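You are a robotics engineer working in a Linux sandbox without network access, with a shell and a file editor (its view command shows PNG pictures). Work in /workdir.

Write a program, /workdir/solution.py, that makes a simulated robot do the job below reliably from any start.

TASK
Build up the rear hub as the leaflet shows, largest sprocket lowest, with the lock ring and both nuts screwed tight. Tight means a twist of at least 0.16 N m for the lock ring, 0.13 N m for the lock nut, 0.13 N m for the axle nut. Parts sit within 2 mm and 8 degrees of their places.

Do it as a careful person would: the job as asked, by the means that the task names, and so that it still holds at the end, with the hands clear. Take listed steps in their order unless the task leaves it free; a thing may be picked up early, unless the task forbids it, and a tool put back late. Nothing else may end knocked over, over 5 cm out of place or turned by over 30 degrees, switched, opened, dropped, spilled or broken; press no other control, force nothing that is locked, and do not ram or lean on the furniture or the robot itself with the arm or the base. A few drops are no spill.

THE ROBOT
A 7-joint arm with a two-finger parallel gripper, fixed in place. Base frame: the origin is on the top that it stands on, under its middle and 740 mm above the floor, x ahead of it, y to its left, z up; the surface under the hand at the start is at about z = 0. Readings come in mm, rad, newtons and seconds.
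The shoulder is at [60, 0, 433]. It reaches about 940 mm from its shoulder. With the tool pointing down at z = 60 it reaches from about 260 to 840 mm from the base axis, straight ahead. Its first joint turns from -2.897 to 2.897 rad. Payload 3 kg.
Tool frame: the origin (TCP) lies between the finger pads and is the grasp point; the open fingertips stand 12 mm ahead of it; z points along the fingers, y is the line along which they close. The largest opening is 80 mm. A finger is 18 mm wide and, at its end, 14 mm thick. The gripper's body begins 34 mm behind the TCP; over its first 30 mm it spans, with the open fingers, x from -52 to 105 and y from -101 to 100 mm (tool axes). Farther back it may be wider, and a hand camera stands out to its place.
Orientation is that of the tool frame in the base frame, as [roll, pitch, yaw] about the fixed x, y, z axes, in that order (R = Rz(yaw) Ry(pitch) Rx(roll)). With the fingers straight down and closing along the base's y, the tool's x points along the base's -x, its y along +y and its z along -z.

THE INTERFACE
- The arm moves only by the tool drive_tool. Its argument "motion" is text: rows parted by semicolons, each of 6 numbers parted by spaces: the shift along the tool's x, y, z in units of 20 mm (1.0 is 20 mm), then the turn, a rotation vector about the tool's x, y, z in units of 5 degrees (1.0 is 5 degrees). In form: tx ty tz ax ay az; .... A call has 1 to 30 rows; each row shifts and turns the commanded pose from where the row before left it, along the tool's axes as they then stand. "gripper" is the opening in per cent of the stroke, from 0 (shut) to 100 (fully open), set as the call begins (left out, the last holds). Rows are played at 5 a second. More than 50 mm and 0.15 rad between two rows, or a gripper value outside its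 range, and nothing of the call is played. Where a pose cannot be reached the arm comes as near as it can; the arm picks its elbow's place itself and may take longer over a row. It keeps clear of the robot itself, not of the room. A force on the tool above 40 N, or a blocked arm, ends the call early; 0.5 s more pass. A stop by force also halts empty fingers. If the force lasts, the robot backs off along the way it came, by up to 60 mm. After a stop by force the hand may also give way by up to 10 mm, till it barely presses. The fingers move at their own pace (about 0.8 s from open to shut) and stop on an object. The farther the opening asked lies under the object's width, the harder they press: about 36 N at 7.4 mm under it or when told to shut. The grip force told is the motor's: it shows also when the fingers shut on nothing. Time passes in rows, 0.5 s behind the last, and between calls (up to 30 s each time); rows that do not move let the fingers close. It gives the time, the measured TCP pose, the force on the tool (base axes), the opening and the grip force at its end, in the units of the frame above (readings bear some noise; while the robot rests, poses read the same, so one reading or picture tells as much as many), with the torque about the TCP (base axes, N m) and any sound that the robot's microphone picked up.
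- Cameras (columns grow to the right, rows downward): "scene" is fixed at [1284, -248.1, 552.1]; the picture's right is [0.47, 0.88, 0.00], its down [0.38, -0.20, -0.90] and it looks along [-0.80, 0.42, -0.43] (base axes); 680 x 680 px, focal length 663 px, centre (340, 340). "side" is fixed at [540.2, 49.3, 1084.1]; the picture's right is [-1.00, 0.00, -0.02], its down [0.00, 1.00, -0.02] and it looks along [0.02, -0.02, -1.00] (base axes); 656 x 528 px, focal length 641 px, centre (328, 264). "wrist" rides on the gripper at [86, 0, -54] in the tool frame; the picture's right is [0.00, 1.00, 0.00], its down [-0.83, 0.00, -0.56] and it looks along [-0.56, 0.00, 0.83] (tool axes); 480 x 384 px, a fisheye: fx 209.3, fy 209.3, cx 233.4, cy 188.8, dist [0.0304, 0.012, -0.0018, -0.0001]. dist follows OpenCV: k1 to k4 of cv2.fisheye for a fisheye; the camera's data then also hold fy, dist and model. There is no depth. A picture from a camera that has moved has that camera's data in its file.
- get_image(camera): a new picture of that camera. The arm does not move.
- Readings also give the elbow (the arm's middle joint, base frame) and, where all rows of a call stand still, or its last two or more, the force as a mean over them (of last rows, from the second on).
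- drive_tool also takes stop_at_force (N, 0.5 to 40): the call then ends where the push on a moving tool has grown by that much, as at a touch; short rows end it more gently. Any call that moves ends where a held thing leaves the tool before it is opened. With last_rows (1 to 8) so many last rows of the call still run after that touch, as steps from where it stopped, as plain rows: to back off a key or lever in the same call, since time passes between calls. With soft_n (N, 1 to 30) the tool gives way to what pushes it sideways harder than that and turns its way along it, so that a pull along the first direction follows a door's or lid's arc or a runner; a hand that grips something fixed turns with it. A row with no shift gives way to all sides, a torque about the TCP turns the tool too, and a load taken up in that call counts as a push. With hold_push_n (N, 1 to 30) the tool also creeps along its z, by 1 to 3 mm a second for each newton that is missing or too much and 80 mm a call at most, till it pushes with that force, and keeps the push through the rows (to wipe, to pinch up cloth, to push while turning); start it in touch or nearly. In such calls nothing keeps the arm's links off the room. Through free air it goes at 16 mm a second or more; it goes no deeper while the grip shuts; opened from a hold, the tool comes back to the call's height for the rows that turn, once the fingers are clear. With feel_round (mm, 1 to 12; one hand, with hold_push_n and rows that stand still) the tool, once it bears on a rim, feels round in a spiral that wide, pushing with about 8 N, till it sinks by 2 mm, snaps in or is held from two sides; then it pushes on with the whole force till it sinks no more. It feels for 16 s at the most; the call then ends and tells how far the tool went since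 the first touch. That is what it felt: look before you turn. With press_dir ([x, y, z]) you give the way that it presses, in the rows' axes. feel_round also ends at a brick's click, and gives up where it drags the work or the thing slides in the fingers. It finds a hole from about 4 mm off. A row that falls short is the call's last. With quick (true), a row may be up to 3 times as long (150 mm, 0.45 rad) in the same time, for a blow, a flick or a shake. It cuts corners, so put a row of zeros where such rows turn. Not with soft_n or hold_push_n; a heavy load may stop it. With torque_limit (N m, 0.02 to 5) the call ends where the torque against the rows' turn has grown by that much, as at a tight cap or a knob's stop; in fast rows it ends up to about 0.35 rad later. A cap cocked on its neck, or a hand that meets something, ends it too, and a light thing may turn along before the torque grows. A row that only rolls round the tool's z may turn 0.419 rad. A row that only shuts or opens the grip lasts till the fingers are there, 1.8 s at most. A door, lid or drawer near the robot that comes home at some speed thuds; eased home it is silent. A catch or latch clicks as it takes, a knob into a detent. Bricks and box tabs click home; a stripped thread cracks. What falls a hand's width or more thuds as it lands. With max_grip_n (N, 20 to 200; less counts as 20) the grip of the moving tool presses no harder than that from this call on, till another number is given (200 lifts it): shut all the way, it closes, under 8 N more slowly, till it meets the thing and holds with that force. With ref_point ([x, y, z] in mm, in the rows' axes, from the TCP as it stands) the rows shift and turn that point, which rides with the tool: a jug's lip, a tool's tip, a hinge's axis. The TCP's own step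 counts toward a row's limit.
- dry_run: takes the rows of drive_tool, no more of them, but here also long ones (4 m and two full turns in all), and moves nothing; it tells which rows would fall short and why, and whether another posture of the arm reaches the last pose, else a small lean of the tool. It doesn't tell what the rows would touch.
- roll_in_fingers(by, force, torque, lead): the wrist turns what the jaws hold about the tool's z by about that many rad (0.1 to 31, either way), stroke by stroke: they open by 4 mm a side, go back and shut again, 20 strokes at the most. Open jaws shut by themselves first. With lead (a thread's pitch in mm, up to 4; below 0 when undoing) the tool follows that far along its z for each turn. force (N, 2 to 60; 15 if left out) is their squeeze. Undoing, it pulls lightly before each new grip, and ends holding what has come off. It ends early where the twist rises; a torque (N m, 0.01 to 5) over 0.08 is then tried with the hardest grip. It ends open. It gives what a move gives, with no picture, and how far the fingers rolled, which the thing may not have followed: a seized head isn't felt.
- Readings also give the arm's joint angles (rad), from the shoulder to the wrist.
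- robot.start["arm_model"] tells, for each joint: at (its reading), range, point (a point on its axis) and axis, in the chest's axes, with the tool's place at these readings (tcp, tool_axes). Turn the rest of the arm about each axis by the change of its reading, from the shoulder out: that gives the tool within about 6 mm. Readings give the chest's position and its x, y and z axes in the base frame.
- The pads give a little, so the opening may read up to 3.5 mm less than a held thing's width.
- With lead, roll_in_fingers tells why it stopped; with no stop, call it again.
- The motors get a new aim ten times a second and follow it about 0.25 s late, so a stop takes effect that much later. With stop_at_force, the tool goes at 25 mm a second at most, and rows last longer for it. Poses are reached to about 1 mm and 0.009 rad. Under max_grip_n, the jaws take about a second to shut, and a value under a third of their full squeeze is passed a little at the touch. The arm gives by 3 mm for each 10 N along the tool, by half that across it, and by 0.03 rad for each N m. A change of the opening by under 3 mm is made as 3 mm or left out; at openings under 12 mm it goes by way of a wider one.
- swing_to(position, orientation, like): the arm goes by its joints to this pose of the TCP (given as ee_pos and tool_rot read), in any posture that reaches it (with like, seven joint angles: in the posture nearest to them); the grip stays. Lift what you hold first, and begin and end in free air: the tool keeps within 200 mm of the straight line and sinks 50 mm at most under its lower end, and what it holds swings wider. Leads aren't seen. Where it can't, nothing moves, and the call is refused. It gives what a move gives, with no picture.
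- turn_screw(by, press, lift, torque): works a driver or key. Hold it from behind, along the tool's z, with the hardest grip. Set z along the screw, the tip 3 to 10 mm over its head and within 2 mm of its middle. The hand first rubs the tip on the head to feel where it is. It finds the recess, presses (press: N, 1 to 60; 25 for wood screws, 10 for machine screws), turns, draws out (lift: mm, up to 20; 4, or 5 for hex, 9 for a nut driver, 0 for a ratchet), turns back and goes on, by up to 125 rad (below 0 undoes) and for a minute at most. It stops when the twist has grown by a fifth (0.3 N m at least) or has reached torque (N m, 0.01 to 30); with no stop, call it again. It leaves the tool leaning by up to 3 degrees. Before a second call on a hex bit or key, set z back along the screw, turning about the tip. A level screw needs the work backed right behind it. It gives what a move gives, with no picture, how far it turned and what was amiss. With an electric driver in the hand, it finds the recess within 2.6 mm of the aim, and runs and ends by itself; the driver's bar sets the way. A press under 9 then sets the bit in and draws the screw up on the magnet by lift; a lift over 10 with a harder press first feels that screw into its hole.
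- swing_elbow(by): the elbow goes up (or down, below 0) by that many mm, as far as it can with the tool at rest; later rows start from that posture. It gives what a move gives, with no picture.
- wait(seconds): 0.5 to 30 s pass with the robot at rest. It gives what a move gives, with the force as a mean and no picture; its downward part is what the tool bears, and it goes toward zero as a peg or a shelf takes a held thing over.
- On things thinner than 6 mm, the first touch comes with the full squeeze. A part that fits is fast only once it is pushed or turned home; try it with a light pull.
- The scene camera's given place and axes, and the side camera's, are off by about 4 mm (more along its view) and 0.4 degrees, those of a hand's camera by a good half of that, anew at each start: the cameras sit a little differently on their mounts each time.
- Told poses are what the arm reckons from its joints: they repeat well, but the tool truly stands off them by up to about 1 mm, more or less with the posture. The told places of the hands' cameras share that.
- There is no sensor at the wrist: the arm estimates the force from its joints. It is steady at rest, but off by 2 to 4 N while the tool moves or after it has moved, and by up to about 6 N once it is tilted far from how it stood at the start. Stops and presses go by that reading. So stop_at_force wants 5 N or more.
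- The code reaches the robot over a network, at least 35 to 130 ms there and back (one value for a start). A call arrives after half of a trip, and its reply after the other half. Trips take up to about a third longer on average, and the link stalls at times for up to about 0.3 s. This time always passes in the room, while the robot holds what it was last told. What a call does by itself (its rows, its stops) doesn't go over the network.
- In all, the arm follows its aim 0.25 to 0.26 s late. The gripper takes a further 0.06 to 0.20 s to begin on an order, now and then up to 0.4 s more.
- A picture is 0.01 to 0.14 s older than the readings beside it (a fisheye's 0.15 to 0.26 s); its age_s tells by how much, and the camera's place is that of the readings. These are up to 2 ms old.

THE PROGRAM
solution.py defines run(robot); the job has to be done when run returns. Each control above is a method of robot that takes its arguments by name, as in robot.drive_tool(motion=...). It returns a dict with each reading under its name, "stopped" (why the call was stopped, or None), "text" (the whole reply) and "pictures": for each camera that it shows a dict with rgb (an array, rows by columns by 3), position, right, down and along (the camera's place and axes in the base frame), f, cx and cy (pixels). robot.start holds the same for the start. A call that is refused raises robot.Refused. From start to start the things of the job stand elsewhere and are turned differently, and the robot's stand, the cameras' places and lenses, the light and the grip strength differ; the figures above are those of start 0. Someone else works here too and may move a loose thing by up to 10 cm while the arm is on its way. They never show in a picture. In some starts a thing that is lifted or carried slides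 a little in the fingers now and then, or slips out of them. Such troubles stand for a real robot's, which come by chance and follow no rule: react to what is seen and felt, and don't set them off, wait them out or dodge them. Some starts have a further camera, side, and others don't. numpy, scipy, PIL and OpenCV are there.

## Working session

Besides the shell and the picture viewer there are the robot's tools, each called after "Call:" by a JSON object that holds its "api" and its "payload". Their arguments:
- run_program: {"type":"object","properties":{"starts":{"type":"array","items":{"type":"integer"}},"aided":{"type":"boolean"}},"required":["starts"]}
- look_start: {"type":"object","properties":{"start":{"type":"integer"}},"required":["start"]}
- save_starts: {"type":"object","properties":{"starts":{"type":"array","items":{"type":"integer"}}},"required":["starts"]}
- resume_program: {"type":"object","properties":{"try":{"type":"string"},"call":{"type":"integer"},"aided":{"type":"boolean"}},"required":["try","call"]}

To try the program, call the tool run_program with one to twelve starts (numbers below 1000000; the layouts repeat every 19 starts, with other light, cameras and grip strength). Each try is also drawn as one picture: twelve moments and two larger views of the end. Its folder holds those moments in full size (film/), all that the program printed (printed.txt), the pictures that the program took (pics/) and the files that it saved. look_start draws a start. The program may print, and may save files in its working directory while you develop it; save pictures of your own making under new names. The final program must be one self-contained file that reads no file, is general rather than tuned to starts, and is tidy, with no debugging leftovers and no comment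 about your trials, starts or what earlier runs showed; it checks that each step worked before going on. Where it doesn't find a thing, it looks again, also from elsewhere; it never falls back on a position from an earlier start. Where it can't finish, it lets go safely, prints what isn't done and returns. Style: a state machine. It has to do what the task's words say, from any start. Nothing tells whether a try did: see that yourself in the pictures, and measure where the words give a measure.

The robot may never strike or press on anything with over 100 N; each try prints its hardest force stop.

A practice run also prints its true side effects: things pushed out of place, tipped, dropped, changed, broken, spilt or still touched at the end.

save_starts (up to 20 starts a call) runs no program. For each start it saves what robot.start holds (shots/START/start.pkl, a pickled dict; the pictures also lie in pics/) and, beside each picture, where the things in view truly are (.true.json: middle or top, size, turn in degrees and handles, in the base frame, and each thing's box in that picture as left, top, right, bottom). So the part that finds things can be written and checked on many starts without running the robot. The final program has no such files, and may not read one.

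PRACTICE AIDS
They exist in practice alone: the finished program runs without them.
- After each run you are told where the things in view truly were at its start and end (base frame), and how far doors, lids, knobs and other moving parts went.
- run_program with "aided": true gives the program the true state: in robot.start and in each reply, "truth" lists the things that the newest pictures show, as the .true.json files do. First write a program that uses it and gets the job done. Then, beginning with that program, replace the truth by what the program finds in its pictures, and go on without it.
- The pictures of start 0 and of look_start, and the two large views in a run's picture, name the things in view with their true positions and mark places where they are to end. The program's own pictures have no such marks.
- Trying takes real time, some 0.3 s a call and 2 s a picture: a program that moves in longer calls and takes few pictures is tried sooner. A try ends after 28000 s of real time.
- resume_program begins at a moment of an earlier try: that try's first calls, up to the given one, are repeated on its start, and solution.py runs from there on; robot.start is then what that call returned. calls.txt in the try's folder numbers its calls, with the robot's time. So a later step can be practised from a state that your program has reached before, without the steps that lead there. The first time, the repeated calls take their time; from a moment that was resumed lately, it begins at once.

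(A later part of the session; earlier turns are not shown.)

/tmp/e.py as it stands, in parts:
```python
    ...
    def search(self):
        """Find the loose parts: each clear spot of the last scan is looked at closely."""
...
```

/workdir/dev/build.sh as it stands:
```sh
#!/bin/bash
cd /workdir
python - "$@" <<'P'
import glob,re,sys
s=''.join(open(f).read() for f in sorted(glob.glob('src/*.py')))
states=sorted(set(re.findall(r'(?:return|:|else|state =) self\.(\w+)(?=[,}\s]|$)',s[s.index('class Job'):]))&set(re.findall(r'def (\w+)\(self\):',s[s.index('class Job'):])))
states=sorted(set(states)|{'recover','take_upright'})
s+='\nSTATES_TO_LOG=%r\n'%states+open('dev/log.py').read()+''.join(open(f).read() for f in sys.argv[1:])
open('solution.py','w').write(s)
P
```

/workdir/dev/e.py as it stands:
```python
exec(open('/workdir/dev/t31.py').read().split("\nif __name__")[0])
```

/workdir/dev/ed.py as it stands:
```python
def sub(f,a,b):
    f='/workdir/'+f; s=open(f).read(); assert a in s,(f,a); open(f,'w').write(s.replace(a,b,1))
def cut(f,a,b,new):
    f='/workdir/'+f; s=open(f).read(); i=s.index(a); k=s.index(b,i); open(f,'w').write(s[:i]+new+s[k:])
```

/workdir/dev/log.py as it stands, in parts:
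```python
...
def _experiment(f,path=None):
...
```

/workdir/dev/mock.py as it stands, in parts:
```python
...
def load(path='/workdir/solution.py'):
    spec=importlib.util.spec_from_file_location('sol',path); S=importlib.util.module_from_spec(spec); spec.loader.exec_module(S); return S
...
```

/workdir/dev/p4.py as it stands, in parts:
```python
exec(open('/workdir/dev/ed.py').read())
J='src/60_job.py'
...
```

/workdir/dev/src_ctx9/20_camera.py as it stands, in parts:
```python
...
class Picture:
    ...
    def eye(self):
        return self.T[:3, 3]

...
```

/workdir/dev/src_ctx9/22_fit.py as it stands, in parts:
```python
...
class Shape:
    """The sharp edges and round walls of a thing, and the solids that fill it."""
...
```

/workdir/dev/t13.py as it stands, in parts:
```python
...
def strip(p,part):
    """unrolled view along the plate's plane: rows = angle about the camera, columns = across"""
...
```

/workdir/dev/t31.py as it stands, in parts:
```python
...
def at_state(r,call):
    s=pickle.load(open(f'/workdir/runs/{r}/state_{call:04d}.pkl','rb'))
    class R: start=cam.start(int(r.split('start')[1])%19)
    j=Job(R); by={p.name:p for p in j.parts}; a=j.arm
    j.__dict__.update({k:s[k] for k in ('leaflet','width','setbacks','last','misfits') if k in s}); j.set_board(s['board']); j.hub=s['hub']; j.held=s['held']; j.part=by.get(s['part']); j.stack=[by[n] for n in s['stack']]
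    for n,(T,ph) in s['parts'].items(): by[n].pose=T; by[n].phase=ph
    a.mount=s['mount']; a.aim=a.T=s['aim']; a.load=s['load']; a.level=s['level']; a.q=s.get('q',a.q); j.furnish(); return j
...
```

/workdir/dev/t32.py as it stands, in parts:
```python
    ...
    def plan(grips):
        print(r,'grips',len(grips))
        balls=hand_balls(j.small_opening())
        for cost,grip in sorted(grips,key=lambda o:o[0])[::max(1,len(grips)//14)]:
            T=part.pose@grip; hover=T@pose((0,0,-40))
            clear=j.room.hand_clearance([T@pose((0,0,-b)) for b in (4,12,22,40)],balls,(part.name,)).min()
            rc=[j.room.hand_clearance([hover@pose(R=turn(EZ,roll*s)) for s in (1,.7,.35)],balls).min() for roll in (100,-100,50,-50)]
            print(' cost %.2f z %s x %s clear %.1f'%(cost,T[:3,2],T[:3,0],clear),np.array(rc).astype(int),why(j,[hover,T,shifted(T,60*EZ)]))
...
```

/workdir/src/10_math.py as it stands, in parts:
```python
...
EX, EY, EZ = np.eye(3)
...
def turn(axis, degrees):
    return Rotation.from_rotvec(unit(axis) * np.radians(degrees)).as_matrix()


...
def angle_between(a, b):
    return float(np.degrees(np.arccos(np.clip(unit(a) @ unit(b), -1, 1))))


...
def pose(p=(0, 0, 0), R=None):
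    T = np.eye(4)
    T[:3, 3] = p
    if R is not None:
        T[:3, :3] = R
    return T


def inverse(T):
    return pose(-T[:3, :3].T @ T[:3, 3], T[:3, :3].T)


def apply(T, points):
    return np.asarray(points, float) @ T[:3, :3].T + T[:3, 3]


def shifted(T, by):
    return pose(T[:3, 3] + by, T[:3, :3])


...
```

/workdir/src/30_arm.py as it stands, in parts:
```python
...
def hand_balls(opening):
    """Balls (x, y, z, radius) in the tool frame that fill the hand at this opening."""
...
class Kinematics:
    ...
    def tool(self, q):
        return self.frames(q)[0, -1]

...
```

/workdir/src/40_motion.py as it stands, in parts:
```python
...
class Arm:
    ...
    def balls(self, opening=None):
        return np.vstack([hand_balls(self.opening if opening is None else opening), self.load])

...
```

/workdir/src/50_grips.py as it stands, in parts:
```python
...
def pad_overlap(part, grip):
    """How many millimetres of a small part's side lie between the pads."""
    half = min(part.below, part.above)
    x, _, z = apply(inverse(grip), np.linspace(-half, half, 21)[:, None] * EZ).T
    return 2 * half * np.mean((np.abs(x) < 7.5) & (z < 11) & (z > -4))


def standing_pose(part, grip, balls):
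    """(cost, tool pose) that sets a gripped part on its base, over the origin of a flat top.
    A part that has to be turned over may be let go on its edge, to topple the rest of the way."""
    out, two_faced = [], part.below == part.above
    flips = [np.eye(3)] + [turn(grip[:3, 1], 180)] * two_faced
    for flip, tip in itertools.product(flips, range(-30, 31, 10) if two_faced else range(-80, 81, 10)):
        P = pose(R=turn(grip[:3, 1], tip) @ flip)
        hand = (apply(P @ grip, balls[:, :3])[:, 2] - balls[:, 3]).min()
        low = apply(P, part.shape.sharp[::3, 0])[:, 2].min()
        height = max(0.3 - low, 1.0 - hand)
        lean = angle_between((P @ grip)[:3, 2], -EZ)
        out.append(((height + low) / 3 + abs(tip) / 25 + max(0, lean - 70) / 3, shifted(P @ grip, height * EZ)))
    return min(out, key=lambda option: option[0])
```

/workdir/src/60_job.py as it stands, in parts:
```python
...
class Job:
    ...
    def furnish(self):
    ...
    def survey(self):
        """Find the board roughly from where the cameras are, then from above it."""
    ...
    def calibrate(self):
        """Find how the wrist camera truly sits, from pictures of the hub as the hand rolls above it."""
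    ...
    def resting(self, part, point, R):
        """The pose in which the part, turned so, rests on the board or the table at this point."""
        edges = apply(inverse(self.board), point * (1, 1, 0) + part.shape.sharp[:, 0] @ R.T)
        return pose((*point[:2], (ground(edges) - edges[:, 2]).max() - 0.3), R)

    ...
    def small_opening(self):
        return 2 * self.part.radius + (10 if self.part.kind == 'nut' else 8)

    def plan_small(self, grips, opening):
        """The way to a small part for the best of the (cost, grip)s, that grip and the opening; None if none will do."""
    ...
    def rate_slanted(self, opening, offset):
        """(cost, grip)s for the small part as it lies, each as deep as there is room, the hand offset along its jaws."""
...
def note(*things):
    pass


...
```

```bash
cd /workdir && cat src/40_motion.py src/30_arm.py
```

```text
# ---------------------------------------------------------------- motion

class Arm:
    """Moves the hand, keeping track of its commanded pose (aim) and its measured one (T)."""

    def __init__(self, robot):
        self.robot = robot
        self.kin = Kinematics(robot.start)
        self.room = Room(self.kin)
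        self._note(robot.start)
        self.aim = self.T
        self.load, self.level = np.zeros((0, 4)), False
        self.mount = inverse(self.T) @ camera_pose(robot.start['pictures']['wrist'])

    def _note(self, reply):
        self.reply = reply
        self.T = pose(reply['ee_pos'], Rotation.from_euler('xyz', reply['tool_rot']).as_matrix())
        self.q = np.array(reply['joint angles'], float)
        self.opening = float(reply['opening'])
        return reply

    def balls(self, opening=None):
        return np.vstack([hand_balls(self.opening if opening is None else opening), self.load])

    def look(self, camera='wrist'):
        self.seen = self.robot.get_image(camera=camera)
        picture = Picture(self.seen['pictures'][camera])
        if camera == 'wrist':
            picture.tool, picture.T = self.T, self.T @ self.mount
        picture.opening = self.opening
        return picture

    def drive(self, *poses, step=45.0, rest=0, opening=None, **options):
        """Go along straight lines through the poses; tells whether the way was cut short."""
        way = [self.aim]
        for T in poses:
            start = way[-1]
            far, angle = gap(start, T)
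            rolls = far < 1e-3 and np.linalg.norm(start[:3, 2] - T[:3, 2]) < 1e-5
            count = int(max(far / step, angle / (0.41 if rolls else 0.14))) + 1
            way += [between(start, T, (i + 1) / count) for i in range(count)]
        way += [way[-1]] * rest
        if opening is not None:
            options['gripper'] = float(np.clip(opening / 0.8, 0, 100))
        for first in range(0, len(way) - 1, 30):
            part = way[first:first + 31]
            steps = [inverse(a) @ b for a, b in zip(part, part[1:])]
            rows = [np.r_[D[:3, 3] / 20, np.degrees(rotvec(D[:3, :3])) / 5] for D in steps]
            reply = self._note(self.robot.drive_tool(
                motion='; '.join(' '.join('%.5f' % v for v in row) for row in rows), **options))
            self.aim = part[-1]
            if reply['stopped']:
                self._resume_from(part, reply['stopped'])
                return True
        return False

    def _resume_from(self, way, why):
        if 'measured one' in why:
            self.aim = self.T
            return
        fine = [between(a, b, s) for a, b in zip(way, way[1:]) for s in np.linspace(0, 1, 21)]
        self.aim = min(fine, key=lambda T: np.dot(gap(T, self.T), (1, 100)))

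    def move(self, *poses, **options):
        """Drive through free air."""
        if self.drive(*poses, **options):
            raise Trouble('the arm was stopped: ' + self.reply['stopped'])

    def approach(self, *poses):
        """Drive through free air; where there is little room, slowly and ready to stop at a touch."""
        for T in poses[:-1]:
            self.move(T)
        way = [between(self.aim, poses[-1], share) for share in (0.5, 1)]
        tight = self.room.hand_clearance(way, hand_balls(self.opening)).min() < 7
        self.move(poses[-1], rest=1, **({'stop_at_force': 15} if tight else {}))

    def settle(self, T, within=0.25, run_up=5 * EZ):
        """Ease down to T, and again with the error taken out: the joints' friction repeats itself."""
        aim = T
        for _ in range(4):
            if self.drive(*[shifted(aim, share * run_up) for share in (1, 0.55, 0.25, 0.08, 0)], rest=1):
                if 'force' not in self.reply['stopped']:
                    raise Trouble('the arm was stopped: ' + self.reply['stopped'])
                return self.move(shifted(T, 1.5 * unit(run_up)), rest=1)
            note('settle', self.T[:3, 3] - T[:3, 3], np.degrees(gap(self.T, T)[1]))
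            if np.linalg.norm(np.cross(self.T[:3, 3] - T[:3, 3], unit(run_up))) < within:
                break
            aim = T @ inverse(self.T) @ aim

    def push(self, by, force=6, step=1.5):
        """Go straight down by this much, or until something holds the tool up."""
        stopped = self.drive(shifted(self.aim, -by * EZ), step=step, stop_at_force=force)
        if stopped and 'left the tool' in self.reply['stopped']:
            raise Trouble('the part has left the fingers')
        return stopped

    def rise(self, by, least=0):
        """Go straight up, gently at first, as far as there is room for the hand: the spoke guard overhangs the bench."""
        heights = np.linspace(0, max(by, 0), 25)
        clear = self.room.hand_clearance([shifted(self.aim, height * EZ) for height in heights], hand_balls(self.opening))
        by = max(least, heights[np.cumprod(clear > min(clear[0] - 0.3, 2)).astype(bool)][-1])
        self.move(*[shifted(self.aim, share * by * EZ) for share in (0.1, 0.3, 1)], step=30)

    def grip(self, opening, rest=2):
        self.drive(rest=rest, opening=opening)

    def feel(self, radius):
        """Let the tool feel round for a hole under what it holds, and push that in."""
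        down = self.T[:3, :3].T @ -EZ
        self._note(self.robot.drive_tool(motion='0 0 0 0 0 0; 0 0 0 0 0 0', hold_push_n=6, feel_round=radius, press_dir=down.tolist()))
        self.aim = self.T

    def roll(self, by, force, torque):
        """Turn what lies between the jaws down a thread; tells how far, and why that ended."""
        reply = self._note(self.robot.roll_in_fingers(by=by, force=force, torque=torque, lead=THREAD_PITCH))
        self.aim = self.T
        return abs(float(reply['fingers rolled'])), reply['stopped'] or ''

    def _hand_is_free(self, way):
        poses = np.array([between(a, b, share) for a, b in zip(way, way[1:])
                          for share in np.linspace(0, 1, int(np.dot(gap(a, b), (1 / 8, 20))) + 2)])
        if self.level and np.abs(poses[:, 2, 0]).max() > max(0.15, *np.abs(poses[[0, -1], 2, 0])) + 0.05:
            return False
        clear = self.room.hand_clearance(poses, self.balls())
        ramp = 2.0 * np.arange(len(poses))
        return bool((clear > np.minimum(20, np.minimum(clear[0] - 1 + ramp, clear[-1] - 1 + ramp[::-1]))).all())

    def _arm_follows(self, way):
        path, ok = self.kin.follow(self.q[None], way)
        path = path[0, 1:]
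        return bool(ok[0] and self.kin.slack(path).min() > 0.15 and self.kin.dexterity(path).min() > 0.08
                    and self.room.arm_clearance(path).min() > 15 and abs(path[-1, 2]) < 1.5)

    def _straight_is_free(self, poses, via=()):
        return self._hand_is_free([self.aim, *via, poses[0]]) and self._arm_follows([self.aim, *via, *poses])

    def _low_detours(self, goal):
        """Poses by way of which a load may get round the things on the bench without being lifted high."""
        yield []
        aside, top = unit(np.cross(EZ, (goal - self.aim)[:3, 3])), max(goal[2, 3], self.aim[2, 3])
        for up, out in ((0, 0), (25, 0), (0, 50), (0, -50), (60, 0), (25, 90), (25, -90), (110, 0)) if len(self.load) else ():
            for shares in ((0.5,), (0.25, 0.75), (0, 0.3, 0.6), (0.4, 0.7, 1)):
                via = [shifted(between(self.aim, goal, share), out * aside) for share in shares]
                yield [shifted(levelled(T) if self.level else T, (top + up - T[2, 3]) * EZ) for T in via]

    def _swing(self, route, T, stride):
        start = self.q
        for goal in route:
            count = int(np.abs(goal - start).max() / stride) + 1
            for i in range(count):
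                like = start + (goal - start) * (i + 1) / count
                P = T if goal is route[-1] and i == count - 1 else self.kin.tool(like)
                reply = self._note(self.robot.swing_to(
                    position=P[:3, 3].tolist(), orientation=Rotation.from_matrix(P[:3, :3]).as_euler('xyz').tolist(),
                    like=like.tolist()))
                self.aim = self.T if reply['stopped'] else P
                if reply['stopped']:
                    raise Trouble('the arm was stopped: ' + reply['stopped'])
            start = goal

    def go(self, poses):
        """Get to the first pose in a posture from which the others can be reached in straight lines."""
        if self.room.hand_clearance(poses[0], hand_balls(self.opening))[0] < -3:
            raise Trouble('there is no room for the hand')
        if self._straight_is_free(poses):
            return self.approach(poses[0])
        balls = self.balls()
        out = self.room.escape(self.aim, balls)
        if out is not self.aim and self.kin.follow(self.q[None], [self.aim, out])[1][0]:
            self.move(out)
        way = [self.room.escape(poses[0], balls)] + list(poses)
        for via in self._low_detours(way[0]):
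            if self._straight_is_free(way, via):
                return self.approach(*via, *way[:2])
        for attempt in range(5):
            lead = way if attempt < 3 else way[1:]
            _, path = self.room.best_posture(lead, self.q)
            route = path is not None and self.room.route(self.q, path[0], balls, self.level)
            if not route:
                continue
            try:
                self._swing(route, lead[0], (1.2, 1.2, 0.5, 2.5, 0.8)[attempt])
            except self.robot.Refused:
                self.drive(shifted(self.aim, np.clip(350 - self.aim[2, 3], 0, 50) * EZ))
                continue
            return self.approach(poses[0])
        raise Trouble('the arm finds no way to its goal')

    def choose(self, options, enough=2.6):
        """Of (cost, poses, anything) the one that suits the arm best."""
        best, best_merit = None, -np.inf
        for option in sorted(options, key=lambda option: option[0]):
            if 3.0 - option[0] < best_merit:
                break
            merit = self.room.best_posture(option[1], self.q, 24)[0] - option[0]
            if merit > best_merit:
                best, best_merit = option, merit
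            if merit + option[0] > enough:
                break
        if best is None:
            raise Trouble('out of reach')
        return best

    def view(self, target, eyes):
        """Take a wrist picture of the target from the first of the eye points that suits."""
        options, balls = [], self.balls()
        for rank, eye in enumerate(eyes):
            for roll, pitch in itertools.product(range(0, 360, 30), (0, 15, 30)):
                camera = pose(eye, axes(target - eye, EX) @ turn(EZ, roll) @ turn(EX, -pitch))
                T = camera @ inverse(self.mount)
                lean = angle_between(T[:3, 2], -EZ)
                if self.room.hand_clearance(T, balls)[0] > 12:
                    options.append((0.3 * rank + 0.3 * gap(T, self.aim)[1] + lean / 200, [T]))
        self.go(self.choose(options, 2.3)[1])
        return self.look()

# ---------------------------------------------------------------- the arm's model

LINKS = [(0, 0, 0), (0, 0, -1), (0, 316, 1), (82.5, 0, 1), (-82.5, 384, -1), (0, 0, 1), (88, 0, 1)]
JOINT_SIGN = np.array([1, 1, 1, -1, 1, -1, 1.0])
JOINT_ZERO = np.array([0, 0, 0, 0, 0, np.pi, np.pi / 4])
FLANGE_TO_TOOL = pose((0, 0, 207), turn(EZ, 135))
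LINK_BALLS = {
    2: [(0, 0, -200, 62), (0, 0, -130, 62), (0, 0, -60, 62), (82, 60, 0, 60), (82, 20, 0, 60)],
    3: [(0, 0, 20, 60), (0, 0, 60, 60), (-82, 95, 0, 60), (-82, 55, 0, 60)],
    4: [(0, 35, 0, 55), (0, 60, 0, 55), (0, 84, 0, 54), (0, 0, -230, 58), (0, 35, -190, 54),
        (0, 70, -145, 42), (0, 85, -105, 40), (0, 92, -60, 42)],
    5: [(0, 0, 9, 55), (45, 10, 0, 52), (88, 38, 0, 50), (88, 0, 0, 50), (88, -22, 0, 50)],
}


def hand_balls(opening):
    """Balls (x, y, z, radius) in the tool frame that fill the hand at this opening."""
    balls = [(0, y, -55, 21) for y in np.linspace(-80, 80, 15)]
    balls += [(0, y, -82, 29) for y in np.linspace(-72, 72, 9)]
    balls += [(x, y, -39, 5) for x in (-15, 0, 15) for y in np.linspace(-95, 95, 23)]
    balls += [(x, y, z, 8) for x in (-44, -32) for y in (-10, 0, 10) for z in (-55, -65, -75)]
    balls += [(92, 0, -64, 25), (66, 0, -78, 11), (48, 0, -85, 11), (0, 0, -130, 47), (0, 65, -115, 22)]
    balls += [(x, y, -135, 25) for x in (-15, 15) for y in (-45, -68)]
    finger = [(x, y, z, 2) for x in (-7, -3.5, 0, 3.5, 7) for y in (2, 7, 12) for z in (10, 5.5, 1, -3)]
    finger += [(x, y, z, 5) for x in (-5, 5) for y, z in ((10, -7), (15, -14), (20, -21), (20, -29))]
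    balls += [(x, side * (y + opening / 2), z, r) for side in (-1, 1) for x, y, z, r in finger]
    return np.array(balls, float)


class Kinematics:
    """Forward and inverse kinematics for batches of postures."""

    def __init__(self, start):
        self.shoulder = np.array(start['arm_model']['point'][0], float) + start['chest position']
        self.low, self.high = np.array(start['arm_model']['range'], float).T

    def frames(self, Q):
        Q = np.atleast_2d(Q) * JOINT_SIGN + JOINT_ZERO
        T, out = pose(self.shoulder), []
        for (a, d, twist), q in zip(LINKS, Q.T):
            c, s, flat = np.cos(q), np.sin(q), float(twist == 0)
            A = np.zeros((len(Q), 4, 4))
            A[:, 0, 0], A[:, 0, 1], A[:, 0, 3] = c, -s, a
            A[:, 1, 0], A[:, 1, 1], A[:, 1, 2], A[:, 1, 3] = s * flat, c * flat, -twist, -d * twist
            A[:, 2, 0], A[:, 2, 1], A[:, 2, 2], A[:, 2, 3] = s * twist, c * twist, flat, d * flat
            A[:, 3, 3] = 1
            T = T @ A
            out.append(T)
        return np.stack(out + [T @ FLANGE_TO_TOOL], 1)

    def tool(self, q):
        return self.frames(q)[0, -1]

    def stretch(self, T):
        """How far the wrist has to be from the shoulder at the least, as a share of the arm's length."""
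        x, y, z = apply(inverse(T), self.shoulder)
        return np.hypot(np.hypot(x, y) - 88, z + 207) / 719

    def _error_and_jacobian(self, Q, T):
        F = self.frames(Q)
        tip = F[:, 7]
        spin = rotvec(T[..., :3, :3] @ tip[:, :3, :3].transpose(0, 2, 1))
        error = np.hstack([(T[..., :3, 3] - tip[:, :3, 3]) / 400, spin])
        z = F[:, :7, :3, 2] * JOINT_SIGN[:, None]
        arm = (tip[:, None, :3, 3] - F[:, :7, :3, 3]) / 400
        return error, np.concatenate([np.cross(z, arm), z], 2).transpose(0, 2, 1)

    def solve(self, Q, T, rounds, damping=1e-5):
        """Least joint motion from Q to the tool pose T, and which postures got there."""
        for _ in range(rounds):
            error, J = self._error_and_jacobian(Q, T)
            JT = J.transpose(0, 2, 1)
            step = (JT @ np.linalg.solve(J @ JT + damping * np.eye(6), error[..., None]))[..., 0]
            step *= np.minimum(1, 0.5 / np.maximum(np.abs(step).max(1, keepdims=True), 1e-9))
            Q = np.clip(Q + step, self.low, self.high)
        return Q, np.abs(self._error_and_jacobian(Q, T)[0]).max(1) < 3e-3

    def postures(self, T, near=None, count=48):
        """Many elbow-up postures that reach T."""
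        to = T[:3, 3] - 207 * T[:3, 2] - self.shoulder
        Q = RNG.uniform([-1, -0.5, -1.4, 1.3, -2.4, 0, self.low[6]], [1, 1, 1.4, 2.8, 2.4, 1.8, self.high[6]], (count, 7))
        Q[:, 0] = np.clip(np.arctan2(to[1], to[0]) + 0.5 * Q[:, 0] - 0.6 * Q[:, 2], self.low[0], self.high[0])
        if near is not None:
            Q[:6] = near + RNG.normal(0, 0.2, (6, 7)) * (np.arange(6) > 0)[:, None]
        Q, ok = self.solve(Q, T, 22, 2e-3)
        return Q[ok & (np.abs(Q[:, 2]) < 1.9)]

    def follow(self, Q, poses):
        """The postures that the arm takes up along straight lines through the poses."""
        path, ok = [Q], np.ones(len(Q), bool)
        for A, B in zip(poses, poses[1:]):
            far, angle = gap(A, B)
            count = int(max(far / 25, angle / 0.15)) + 1
            for i in range(count):
                Q, there = self.solve(Q, between(A, B, (i + 1) / count), 2)
                ok &= there & (np.abs(Q - path[-1]).max(1) < 0.45)
                path.append(Q)
        return np.stack(path, 1), ok

    def slack(self, Q):
        """The least distance (rad) of any joint from its limits."""
        return np.minimum(Q - self.low, self.high - Q).min(-1)

    def dexterity(self, Q):
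        """The Jacobian's least singular value: small where the arm is stretched out."""
        return np.linalg.svd(self._error_and_jacobian(Q, np.eye(4))[1], compute_uv=False)[:, -1]


class Room:
    """What the robot may not touch: named lists of solids in the base frame."""

    def __init__(self, kin):
        self.kin = kin
        self.things = {
            'table': [box((-3000, -3000, -1000), (3000, 3000, 0))],
            'stand': [box((-203, -142, -2), (153, 222, 102))],
            'camera mast': [tube(30, 100, 1100).placed(pose((-162, 168, 0)))],
            'column': [tube(80, 100, 500).placed(pose(kin.shoulder * (1, 1, 0)))],
        }

    def solids(self, skip=()):
        return [solid for name, solids in self.things.items() if name not in skip for solid in solids]

    def distance(self, points, skip=()):
        """Signed distance of each point from the nearest solid; beyond 120 mm it is not exact."""
        flat = points.reshape(-1, 3).astype(np.float32)
        best = np.full(len(flat), 1e3, np.float32)
        low, high = flat.min(0), flat.max(0)
        for solid in self.solids(skip):
            centre = solid.T[:3, 3]
            if np.linalg.norm(centre - np.clip(centre, low, high)) < np.linalg.norm(solid.half) + 120:
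                np.minimum(best, solid.distance(flat), out=best)
        return best.reshape(points.shape[:-1])

    def hand_clearance(self, T, balls, skip=()):
        """Clearance of balls that ride on the tool, for each of the tool poses T."""
        T = np.asarray(T).reshape(-1, 4, 4)
        points = balls[:, :3] @ T[:, :3, :3].transpose(0, 2, 1) + T[:, None, :3, 3]
        return (self.distance(points, skip) - balls[:, 3]).min(1)

    def escape(self, T, balls):
        """The nearest pose in the open from which a straight line leads to T."""
        here = self.hand_clearance(T, balls)[0]
        best, best_merit = T, min(here, 26)
        ways = [EZ, -T[:3, 2], EZ - T[:3, 2]] + [heading(a) + 0.6 * EZ for a in range(0, 360, 45)]
        steps = np.arange(6, 130, 8)
        for way in unit(ways) if here < 24 else ():
            clear = self.hand_clearance([shifted(T, way * step) for step in steps], balls)
            merit = np.where(np.cumprod(clear > min(here - 0.5, 8)), np.minimum(clear, 28) - 0.04 * steps, -np.inf)
            if merit.max() > best_merit:
                best, best_merit = shifted(T, way * steps[merit.argmax()]), merit.max()
        return best

    def arm_clearance(self, Q):
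        """Clearance of the arm's links from the room, and of the hand's camera from the forearm."""
        F = self.kin.frames(Q)
        best = np.full(len(F), 1e3)
        for link, balls in LINK_BALLS.items():
            balls = np.array(balls, float)
            points = balls[:, :3] @ F[:, link, :3, :3].transpose(0, 2, 1) + F[:, link, None, :3, 3]
            skip = ('column',) if link < 4 else ()
            best = np.minimum(best, (self.distance(points, skip) - balls[:, 3]).min(1))
            if link == 4:
                for x, y in ((92, 0), (0, 80), (0, -80)):
                    corner = F[:, 7, :3, :] @ (x, y, -70, 1)
                    apart = np.linalg.norm(points - corner[:, None], axis=2) - balls[:, 3] - 25
                    best = np.minimum(best, apart.min(1) + 10)
        return best

    def best_posture(self, poses, near=None, count=48):
        """(merit, postures along the way) of the best start for straight moves through the poses."""
        Q = self.kin.postures(poses[0], near, count)
        if not len(Q):
            return -np.inf, None
        paths, ok = self.kin.follow(Q, poses)
        paths = paths[ok]
        if not len(paths):
            return -np.inf, None
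        flat = paths.reshape(-1, 7)
        clear = self.arm_clearance(flat).reshape(paths.shape[:2]).min(1)
        slack = self.kin.slack(paths).min(1)
        nimble = self.kin.dexterity(flat).reshape(paths.shape[:2]).min(1)
        merit = np.minimum(clear, 35) / 35 + np.minimum(slack, 0.35) / 0.35 + np.minimum(nimble, 0.2) / 0.2
        merit -= 0.1 * np.abs(paths[:, 0, 2]) + np.clip(np.abs(paths[:, :, 4]).max(1) - 1.7, 0, 1)
        if near is not None:
            merit -= 0.06 * np.abs(paths[:, 0] - near).sum(1)
        merit[(clear < 8) | (slack < 0.05) | (nimble < 0.03)] = -np.inf
        best = int(np.argmax(merit))
        return merit[best], paths[best]

    def _leg_is_free(self, a, b, balls, margins):
        count = int(np.abs(b - a).max() / 0.05) + 2
        Q = np.linspace(a, b, count)
        clear = np.minimum(self.arm_clearance(Q), self.hand_clearance(self.kin.frames(Q)[:, 7], balls))
        need = np.minimum(25, np.minimum(*[m + 60 * np.abs(Q - q).max(1) for q, m in margins]))
        return bool((clear > need).all())

    def _levelled(self, way):
        """The same way in short legs, with the tool's x axis kept level."""
        out = [way[0]]
        for a, b in zip(way, way[1:]):
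            for q in np.linspace(a, b, int(np.abs(b - a).max() / 0.8) + 2)[1:]:
                out.append(self.kin.solve(q[None], levelled(self.kin.tool(q)), 8, 1e-3)[0][0])
        return out[:-1] + [way[-1]]

    def _stays_level(self, way):
        Q = np.concatenate([np.linspace(a, b, 5) for a, b in zip(way, way[1:])])
        slope = np.abs(self.kin.frames(Q)[:, 7, 2, 0])
        return slope.max() < max(0.15, slope[0], slope[-1]) + 0.05

    def route(self, a, b, balls, level=False):
        """Postures from a to b between which straight joint moves are free; None if none are found."""
        margins = [(q, min(self.arm_clearance(q)[0], self.hand_clearance(self.kin.tool(q), balls)[0]) - 3) for q in (a, b)]

        def raised(q, by):
            return self.kin.solve(q[None], shifted(self.kin.tool(q), by * EZ), 8, 1e-2)[0][0]

        def detours():
            yield []
            for by in (80, 160, 260):
                up_a, up_middle, up_b = (raised(q, by) for q in (a, (a + b) / 2, b))
                yield from ([up_middle], [up_a], [up_b], [up_a, up_b], [up_a, raised(up_middle, by / 2), up_b])
            for _ in range(120):
                yield [np.clip(raised(q, RNG.uniform(40, 250)) + RNG.normal(0, 0.3, 7), self.kin.low + 0.05, self.kin.high - 0.05)
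                       for q in (a, b)]

        for via in detours():
            way = [a] + via + [b]
            if level and not self._stays_level(way):
                way = self._levelled(way)
                if not self._stays_level(way):
                    continue
            if all(self._leg_is_free(p, q, balls, margins) for p, q in zip(way, way[1:])):
                return way[1:]
        return None
```

```bash
cd /workdir && for s in 131 133 136 137 139 141; do echo "### $s"; grep -E "set down|gripped|RESULT|TROUBLE|FOUND|   other|== (stand_up|take_slanted)" runs/033_start$s/log.txt | awk '/   other/{last=$0; next} {print}' | cut -c1-130 | grep -v "FOUND axle\|== " | head -40; done | head -120
```

```text
### 131
  52.4 c41 FOUND dust seal 0.63 
  68.5 c45 FOUND lock ring 0.70 
 168.7 c77 gripped 39.70 25.10 [-0.23 -0.03  5.44] 
 176.6 c81 set down False [0.21 0.03 0.43] 
 188.6 c91 TROUBLE the lock ring does not stand where it was put 
 283.1 c138 FOUND lock ring 0.75 
 327.1 c148 gripped 40.00 24.90 [ 0.32 -0.37  8.44] 
 343.7 c156 set down True [-0.08  0.43  2.18] 
 351.5 c162 TROUBLE the lock ring does not stand where it was put 
 510.9 c244 FOUND lock ring 0.78 
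 554.2 c255 gripped 39.40 24.30 [-4.09  0.16 10.83] 
 564.0 c259 set down False [-0.29  0.02 -0.26] 
 571.7 c265 TROUBLE the lock ring does not stand where it was put 
 580.3 c270 RESULT lock ring True None 3 3 
 605.3 c279 gripped 26.00 4.80 [ 6.99  0.14 11.05] 
 619.5 c286 set down True [-0.29  0.06  1.28] 
 627.2 c292 TROUBLE the dust seal does not stand where it was put 
 727.0 c343 FOUND lock ring 0.76 
 748.1 c351 FOUND dust seal 0.49 
 798.6 c362 TROUBLE the dust seal offers no grip 
1029.2 c471 FOUND dust seal 0.45 
1071.5 c477 TROUBLE the dust seal offers no grip 
1111.9 c501 RESULT dust seal True None 1 3 
### 133
  74.6 c51 FOUND dust seal 0.67 
 107.0 c59 FOUND lock ring 0.62 
 166.4 c79 gripped 39.20 33.50 [ 3.67 -0.07  7.7 ] 
 177.9 c85 set down False [-0.11  0.33  0.48] 
 185.5 c91 TROUBLE the lock ring does not stand where it was put 
 342.1 c164 FOUND lock ring 0.85 
 382.0 c172 gripped 39.60 34.00 [ 0.06 -0.06  8.62] 
 392.1 c176 set down True [0.26 0.17 2.35] 
 400.7 c183 TROUBLE the lock ring does not stand where it was put 
 568.3 c255 FOUND lock ring 0.80 
 610.2 c265 gripped 40.00 34.30 [ 0.17 -0.05  8.59] 
 623.2 c273 set down True [0.2  0.17 2.21] 
 632.0 c280 TROUBLE the lock ring does not stand where it was put 
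 640.2 c285 RESULT lock ring True None 3 3 
 660.8 c296 gripped 25.50 6.60 [6.57 0.26 9.24] 
 668.6 c300 set down False [ 0.54 -0.64 -0.22] 
 676.2 c306 TROUBLE the dust seal does not stand where it was put 
 766.3 c349 FOUND dust seal 0.83 
 789.7 c355 FOUND lock ring 0.73 
 789.7 c355 RESULT dust seal True True 1 1 
 834.5 c365 gripped 26.30 4.80 [ 3.15  0.01 10.39] 
 850.0 c373 set down True [-0.02 -0.11  2.15] 
 858.1 c379 TROUBLE the dust seal does not stand where it was put 
 980.2 c438 FOUND dust seal 0.84 
1025.3 c448 gripped 25.90 6.60 [ 3.77  0.16 10.03] 
1041.7 c456 set down True [-0.14 -0.33  1.56] 
1049.5 c462 TROUBLE the dust seal does not stand where it was put 
1195.9 c522 FOUND dust seal 0.83 
1241.3 c533 gripped 22.90 24.90 [ 0.29 -0.52 11.72] 
1257.7 c541 set down True [0.02 0.1  1.43] 
1266.1 c547 TROUBLE the dust seal does not stand where it was put 
1357.1 c583 RESULT dust seal False None 3 4 
### 136
 115.8 c64 FOUND lock ring 0.73 
 146.7 c75 FOUND dust seal 0.64 
 185.9 c88 gripped 39.80 34.70 [-0.24  0.08  7.86] 
 198.9 c96 set down False [-0.    0.56  0.71] 
 213.3 c106 TROUBLE the lock ring does not stand where it was put 
 345.0 c166 FOUND lock ring 0.78 
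 383.3 c174 gripped 40.00 35.10 [0.06 0.2  8.74] 
 397.8 c180 set down False [ 0.4  -0.    1.66] 
 406.8 c186 TROUBLE the lock ring does not stand where it was put 
 565.9 c253 FOUND lock ring 0.74 
 602.5 c263 gripped 39.80 34.80 [0.07 0.11 8.48] 
 617.2 c270 set down False [ 0.67  0.35 -0.52] 
 625.3 c276 TROUBLE the lock ring does not stand where it was put 
 633.9 c281 RESULT lock ring True None 3 3 
 656.1 c290 gripped 26.20 5.70 [ 6.98  0.21 10.96] 
 666.8 c295 set down False [-0.25  0.12 -0.73] 
 674.9 c301 TROUBLE the dust seal does not stand where it was put 
 748.6 c339 FOUND dust seal 0.78 
 763.3 c343 FOUND lock ring 0.79 
 763.3 c343 RESULT dust seal True True 1 1 
 799.4 c354 gripped 26.20 5.60 [3.88 0.14 9.48] 
 812.8 c359 set down True [ 0.34 -0.09  1.91] 
 820.9 c365 TROUBLE the dust seal does not stand where it was put 
 933.8 c417 FOUND dust seal 0.80 
 981.9 c430 gripped 22.30 24.50 [-0.32  0.76 10.83] 
 998.6 c438 set down True [ 0.49 -0.07  1.14] 
1007.2 c444 TROUBLE the dust seal does not stand where it was put 
1179.1 c518 FOUND dust seal 0.79 
1222.9 c527 gripped 25.80 7.00 [ 0.01  0.04 10.85] 
1240.2 c535 set down True [0.34 0.24 1.17] 
1248.6 c541 TROUBLE the dust seal does not stand where it was put 
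1341.6 c568 RESULT dust seal False None 3 4 
### 137
  47.9 c44 FOUND lock ring 0.73 
  73.1 c53 FOUND dust seal 0.60 
 187.1 c86 gripped 39.60 26.00 [ 0.19 -0.28  9.06] 
 188.7 c87 TROUBLE the arm was stopped: stopped in row 4: the held thing left the tool; the commanded pose is now the measured one
 219.9 c107 FOUND lock ring 0.77 
 259.1 c115 gripped 39.60 25.90 [-0.04  0.02  8.92] 
 270.6 c120 set down True [0.3  0.06 1.92] 
 279.1 c126 TROUBLE the lock ring does not stand where it was put 
 569.6 c268 FOUND lock ring 0.77 
 612.4 c279 gripped 39.80 25.90 [1.08 0.19 8.53] 
 624.3 c285 set down True [-0.06 -0.19  2.13] 
 631.7 c291 TROUBLE the lock ring does not stand where it was put 
 641.1 c297 RESULT lock ring True None 2 3 
 658.9 c306 gripped 26.40 4.40 [ 7.32  0.52 10.52] 
 666.6 c310 set down False [-0.    0.29  0.01] 
 673.6 c316 TROUBLE the dust seal does not stand where it was put 
 761.8 c357 FOUND lock ring 0.79 
 782.0 c361 FOUND dust seal 0.80 
 782.0 c361 RESULT dust seal True True 1 1 
 827.4 c373 gripped 26.40 4.90 [ 3.39  0.12 10.23] 
 840.2 c379 set down False [-0.    0.27 -0.44] 
 847.7 c385 TROUBLE the dust seal does not stand where it was put 
 956.5 c441 FOUND dust seal 0.76 
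1002.4 c453 gripped 26.60 3.60 [ 3.37  0.22 10.7 ] 
1012.0 c457 set down False [ 0.2  -0.29 -0.54] 
1019.4 c463 TROUBLE the dust seal does not stand where it was put 
1185.2 c539 FOUND dust seal 0.82 
1230.3 c549 gripped 26.40 5.20 [ 3.53 -0.37 10.31] 
1243.4 c555 set down False [0.5  0.73 0.32] 
```

```bash
cd /workdir && cat > dev/t91.py <<'E'
exec(open('/workdir/dev/e.py').read())
for s in (131,133,136,137,139,141):
    r='033_start%d'%s
    print('###',s)
    for l in open(f'runs/{r}/log.txt'):
        m=re.search(r' c(\d+) == (stand_up|take_slanted)',l)
        if m:
            st=pickle.load(open(f'runs/{r}/state_{int(m.group(1)):04d}.pkl','rb'))
            name=st['part']; T=st['parts'][name][0]
            if m.group(2)=='take_slanted' and T is not None:
                print(m.group(1),name,'lies at',apply(inverse(st['board']),T[:3,3]),'tilt %.0f'%angle_between(T[:3,2],EZ))
            elif st['held'] is not None:
                h=st['held']; print(m.group(1),'    held',h[:3,3],'axis',h[:3,2],'tool lean %.0f'%angle_between(st['aim'][:3,2],-EZ))
        m=re.search(r' c(\d+) set down',l)
        if m: print('      ',l.strip())
E
python dev/t91.py
```

```text
### 131
66 lock ring lies at [ -26.05 -192.86   13.05] tilt 22
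78     held [-0.23  0.    5.44] axis [-0.61  0.   -0.79] tool lean 16
       176.6 c81 set down False [0.21 0.03 0.43]
138 lock ring lies at [ 133.26 -110.82   17.  ] tilt 0
149     held [0.32 0.   8.44] axis [-0.53  0.   -0.85] tool lean 32
       343.7 c156 set down True [-0.08  0.43  2.18]
244 lock ring lies at [ 148.81 -122.01   17.  ] tilt 0
256     held [-4.09  0.   10.83] axis [-0.53  0.   -0.85] tool lean 32
       564.0 c259 set down False [-0.29  0.02 -0.26]
270 dust seal lies at [184.59 -75.01  10.9 ] tilt 0
280     held [ 6.99  0.   11.05] axis [-0.41  0.   -0.91] tool lean 24
       619.5 c286 set down True [-0.29  0.06  1.28]
351 dust seal lies at [ 67.97 -38.38  21.49] tilt 90
471 dust seal lies at [ 65.9  -43.75  25.25] tilt 94
### 133
68 lock ring lies at [ -73.53 -189.9    12.26] tilt 25
80     held [3.67 0.   7.7 ] axis [-0.66 -0.   -0.75] tool lean 16
       177.9 c85 set down False [-0.11  0.33  0.48]
164 lock ring lies at [ -19.55 -110.1    17.  ] tilt 0
173     held [0.06 0.   8.62] axis [-0.53  0.   -0.85] tool lean 32
       392.1 c176 set down True [0.26 0.17 2.35]
255 lock ring lies at [ -46.66 -120.48   17.  ] tilt 0
266     held [0.17 0.   8.59] axis [-0.53 -0.   -0.85] tool lean 32
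       623.2 c273 set down True [0.2  0.17 2.21]
285 dust seal lies at [ 158.6  -183.32    8.88] tilt 33
297     held [6.57 0.   9.24] axis [-0.75 -0.   -0.66] tool lean 16
       668.6 c300 set down False [ 0.54 -0.64 -0.22]
355 dust seal lies at [130.79 -96.26  13.71] tilt 179
366     held [ 3.15  0.   10.39] axis [ 0.53 -0.    0.85] tool lean 33
       850.0 c373 set down True [-0.02 -0.11  2.15]
438 dust seal lies at [127.37 -60.58  13.51] tilt 179
449     held [ 3.77  0.   10.03] axis [ 0.41 -0.    0.91] tool lean 25
       1041.7 c456 set down True [-0.14 -0.33  1.56]
522 dust seal lies at [141.74 -64.96  14.01] tilt 180
534     held [ 0.29  0.   11.72] axis [ 0.41 -0.    0.91] tool lean 25
       1257.7 c541 set down True [0.02 0.1  1.43]
### 136
75 lock ring lies at [  90.62 -191.74   13.15] tilt 24
89     held [-0.24  0.    7.86] axis [-0.63  0.   -0.78] tool lean 17
       198.9 c96 set down False [-0.    0.56  0.71]
166 lock ring lies at [ 274.35 -119.2    17.  ] tilt 0
175     held [0.06 0.   8.74] axis [-0.53  0.   -0.85] tool lean 32
       397.8 c180 set down False [ 0.4  -0.    1.66]
253 lock ring lies at [ 277.49 -124.14   17.  ] tilt 0
264     held [0.07 0.   8.48] axis [-0.53  0.   -0.85] tool lean 32
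       617.2 c270 set down False [ 0.67  0.35 -0.52]
281 dust seal lies at [ 152.87 -195.01    2.1 ] tilt 0
291     held [ 6.98  0.   10.96] axis [-0.41  0.   -0.91] tool lean 24
       666.8 c295 set down False [-0.25  0.12 -0.73]
343 dust seal lies at [ 244.06 -156.5    14.15] tilt 179
355     held [3.88 0.   9.48] axis [0.52 0.   0.85] tool lean 32
       812.8 c359 set down True [ 0.34 -0.09  1.91]
417 dust seal lies at [126.3  -59.63  14.27] tilt 179
431     held [-0.32  0.   10.83] axis [ 0.41 -0.    0.91] tool lean 25
       998.6 c438 set down True [ 0.49 -0.07  1.14]
518 dust seal lies at [134.3  -60.68  14.21] tilt 179
528     held [ 0.01  0.   10.85] axis [ 0.41 -0.    0.91] tool lean 25
       1240.2 c535 set down True [0.34 0.24 1.17]
### 137
74 lock ring lies at [ 138.89 -163.04   17.  ] tilt 0
107 lock ring lies at [ 148.59 -168.56   17.  ] tilt 0
116     held [-0.04  0.    8.92] axis [-0.53  0.   -0.85] tool lean 32
       270.6 c120 set down True [0.3  0.06 1.92]
268 lock ring lies at [ 76.18 -87.38  17.  ] tilt 0
280     held [1.08 0.   8.53] axis [-0.53 -0.   -0.85] tool lean 32
       624.3 c285 set down True [-0.06 -0.19  2.13]
297 dust seal lies at [  26.97 -182.48    9.26] tilt 36
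307     held [ 7.32  0.   10.52] axis [-0.86 -0.   -0.51] tool lean 26
       666.6 c310 set down False [-0.    0.29  0.01]
361 dust seal lies at [  51.48 -154.61   13.78] tilt 179
374     held [ 3.39  0.   10.23] axis [0.53 0.   0.85] tool lean 33
       840.2 c379 set down False [-0.    0.27 -0.44]
441 dust seal lies at [  45.28 -121.92   13.66] tilt 180
454     held [ 3.37  0.   10.7 ] axis [ 0.53 -0.    0.85] tool lean 32
       1012.0 c457 set down False [ 0.2  -0.29 -0.54]
539 dust seal lies at [  38.81 -124.21   13.34] tilt 179
550     held [ 3.53  0.   10.31] axis [0.53 0.   0.85] tool lean 32
       1243.4 c555 set down False [0.5  0.73 0.32]
### 139
69 lock ring lies at [ -19.62 -148.23   17.  ] tilt 0
86     held [-0.06  0.    8.89] axis [-0.53 -0.   -0.85] tool lean 32
       197.3 c91 set down False [ 0.14  0.32 -0.32]
160 lock ring lies at [ -36.04 -114.08   17.  ] tilt 0
174     held [-0.36  0.    8.74] axis [-0.52  0.   -0.85] tool lean 32
       420.0 c179 set down True [-0.04  0.4   2.37]
225 lock ring lies at [146.93 -52.66  17.  ] tilt 0
238     held [6.8  0.   9.61] axis [-0.53  0.   -0.85] tool lean 32
       581.9 c244 set down True [0.37 0.76 2.21]
266 dust seal lies at [  28.61 -130.55   10.9 ] tilt 0
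279     held [ 7.11  0.   11.07] axis [-0.53  0.   -0.85] tool lean 32
       670.6 c286 set down True [ 0.02 -0.06  2.55]
349 dust seal lies at [  39.   -152.23   13.84] tilt 180
361     held [3.68 0.   9.96] axis [ 0.53 -0.    0.85] tool lean 32
       861.1 c366 set down False [-0.28  0.36 -0.14]
### 141
61 lock ring lies at [ -76.1  -195.24   10.24] tilt 8
70     held [ 0.18  0.   12.5 ] axis [-0.48 -0.   -0.88] tool lean 25
       154.9 c75 set down True [ 0.07 -0.09  1.96]
151 lock ring lies at [150.5  -56.27  17.  ] tilt 0
160     held [ 6.72  0.   10.3 ] axis [-0.53 -0.   -0.85] tool lean 32
       371.8 c166 set down True [ 0.06 -0.11  2.07]
266 lock ring lies at [120.19 -49.17  17.  ] tilt 0
280     held [ 6.48  0.   10.58] axis [-0.53 -0.   -0.85] tool lean 32
       638.4 c286 set down True [0.14 0.09 2.26]
299 dust seal lies at [ 113.64 -183.21   10.12] tilt 36
310     held [6.86 0.   8.92] axis [-0.87  0.01 -0.5 ] tool lean 25
       684.0 c313 set down False [-0.33  0.21  0.08]
390 dust seal lies at [129.04 -92.49  14.04] tilt 179
399     held [ 3.53  0.   10.56] axis [ 0.53 -0.    0.85] tool lean 33
       897.6 c402 set down True [-0.01  0.44  2.1 ]
466 dust seal lies at [250.18 -60.56  14.16] tilt 179
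478     held [-0.21  0.   10.6 ] axis [ 0.42 -0.    0.91] tool lean 25
       1083.8 c483 set down True [-0.3   0.01  0.99]
551 dust seal lies at [245.16 -60.08  13.74] tilt 180
563     held [ 0.11  0.   10.95] axis [ 0.4  -0.    0.92] tool lean 24
       1311.1 c568 set down True [0.35 0.16 1.1 ]
```

```bash
cd /workdir && cp -r src dev/src_ctx10 && cat > /tmp/p.py <<'E'
exec(open('/workdir/dev/ed.py').read())
cut('src/50_grips.py','def standing_pose','    return min(out','''def standing_pose(part, grip, balls):
    """(cost, tool pose) that sets a gripped part on its base, over the origin of a flat top.
    A part that has to be turned over is stood on its rim first: let go from any height, it would roll away."""
    out, two_faced = [], part.below == part.above
    flips = [np.eye(3)] + [turn(grip[:3, 1], 180)] * two_faced
    for flip, tip in itertools.product(flips, [*range(-30, 31, 10)] + [-88, 88] * (not two_faced)):
        P = pose(R=turn(grip[:3, 1], tip) @ flip)
        hand = (apply(P @ grip, balls[:, :3])[:, 2] - balls[:, 3]).min()
        low = apply(P, part.shape.sharp[::3, 0])[:, 2].min()
        height = max(0.3 - low, 1.0 - hand)
        lean = angle_between((P @ grip)[:3, 2], -EZ)
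        fall = (height + low) * (1 if abs(tip) < 45 else 4)
        out.append((fall / 3 + abs(tip) / 25 + max(0, lean - 70) / 3, shifted(P @ grip, height * EZ)))
''')
E
python /tmp/p.py && cat > dev/t92.py <<'E'
exec(open('/workdir/dev/e.py').read())
for r,c in (('033_start133',355),('033_start136',343),('033_start141',390)):
    j=at_state(r,c); p=j.part
    for label,R in (('down',None),('rim',turn(EX,90)),('rim2',turn(EY,90))):
        if R is not None: p.pose=j.resting(p,apply(j.board,(120,-140,0)),R); j.furnish()
        t=time.time(); op=j.small_opening(); g=j.rate_slanted(op,0); plan=j.plan_small(g,op)
        if plan is None: print(r,label,'none',len(g)); continue
        grip=plan[1]; cost,tool=standing_pose(p,grip,hand_balls(26))
        P=tool@inverse(grip); low=apply(P,p.shape.sharp[:,0])[:,2].min()
        print(r,label,'pick lean %.0f camx %.2f'%(angle_between((p.pose@grip)[:3,2],-EZ),(p.pose@grip)[2,0]),'held',inverse(grip)[:3,3],'overlap %.1f'%pad_overlap(p,grip),'put lean %.0f tip %.0f drop %.1f cost %.1f'%(angle_between(tool[:3,2],-EZ),angle_between(P[:3,2],EZ),low,cost),'%.1fs'%(time.time()-t))
E
python dev/t92.py
```

```text
Traceback (most recent call last):
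  File "/workdir/dev/t92.py", line 6, in <module>
    t=time.time(); op=j.small_opening(); g=j.rate_slanted(op,0); plan=j.plan_small(g,op)
      ^^^^
NameError: name 'time' is not defined. Did you forget to import 'time'?
```

```bash
cd /workdir && sed -i '1a import time' dev/t92.py && python dev/t92.py
```

```text
033_start133 down pick lean 32 camx -0.53 held [ 3.5  0.  10.5] overlap 3.0 put lean 60 tip 88 drop 3.1 cost 7.7 16.4s
033_start133 rim pick lean 48 camx 0.74 held [0. 0. 9.] overlap 4.8 put lean 22 tip 20 drop 0.3 cost 0.9 3.9s
033_start133 rim2 pick lean 32 camx 0.53 held [-0.  0.  7.] overlap 4.8 put lean 28 tip 30 drop 0.3 cost 1.3 2.6s
033_start136 down pick lean 32 camx -0.53 held [ 3.5 -0.  10. ] overlap 3.4 put lean 60 tip 88 drop 3.8 cost 8.5 8.3s
033_start136 rim pick lean 48 camx 0.74 held [0. 0. 9.] overlap 4.8 put lean 22 tip 20 drop 0.3 cost 0.9 3.9s
033_start136 rim2 pick lean 32 camx 0.53 held [-0.  0.  7.] overlap 4.8 put lean 28 tip 30 drop 0.3 cost 1.3 2.6s
033_start141 down pick lean 32 camx -0.53 held [ 3.5 -0.  10. ] overlap 3.4 put lean 60 tip 88 drop 3.8 cost 8.5 18.5s
033_start141 rim pick lean 16 camx -0.28 held [-3.5  0.   9. ] overlap 4.8 put lean 54 tip 20 drop 0.3 cost 0.9 4.3s
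033_start141 rim2 pick lean 48 camx 0.74 held [0. 0. 9.] overlap 4.8 put lean 22 tip 20 drop 0.3 cost 0.9 2.5s
```

```bash
cd /workdir && sed -i 's/\[-88, 88\]/[-90, 90]/' src/50_grips.py && python dev/t92.py | grep down && cat > dev/x11.py <<'E'

def _flips(j):
    G=globals(); normal=standing_pose; mode={'down':False}
    def sp(part,grip,balls):
        if not mode['down']: return normal(part,grip,balls)
        F=pose(R=turn(grip[:3,1],180))
        class P: below,above=part.above,part.below; shape=Shape()
        P.shape.sharp=part.shape.sharp@F[:3,:3].T
        return normal(P,F@grip,balls)
    G['standing_pose']=sp
    j.survey(); j.calibrate(); by={p.name:p for p in j.parts}
    def drive_until(state,done):
        j.steps=j.presses=0
        for _ in range(40):
            if state==j.fetch and j.part.pose is not None and done(): return True
            if state==j.take_upright and mode['down']: state=j.take_slanted
            try: state=state()
            except (Trouble,j.arm.robot.Refused) as t: note('TROUBLE',t); j.setbacks+=1; state=j.recover
            if state in (j.carry,j.onto_axle): state=j.stand_up
            if j.setbacks>3 or j.presses>3: return False
    for name in ('dust seal','lock ring'):
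        j.part=by[name]; j.setbacks=j.scans=j.misses=j.width=0; j.last=j.part.pose
        for down in (True,False):
            mode['down']=down
            ok=drive_until(j.fetch,lambda:j.part.pose[2,2]*(-1 if down else 1)>.99)
            note('RESULT',name,down,ok,j.presses,j.setbacks); print(name,'down' if down else 'up',ok,'puts',j.presses,'setbacks',j.setbacks)
            if not ok: break
        if j.held is not None: return
run=_experiment(_flips)
E
dev/build.sh dev/x11.py
```

```text
033_start133 down pick lean 32 camx -0.53 held [ 3.5  0.  10.5] overlap 3.0 put lean 58 tip 90 drop 0.3 cost 4.1 16.5s
033_start136 down pick lean 32 camx -0.53 held [ 3.5 -0.  10. ] overlap 3.4 put lean 58 tip 90 drop 1.0 cost 5.0 8.3s
033_start141 down pick lean 32 camx -0.53 held [ 3.5 -0.  10. ] overlap 3.4 put lean 58 tip 90 drop 1.0 cost 5.0 18.5s
```

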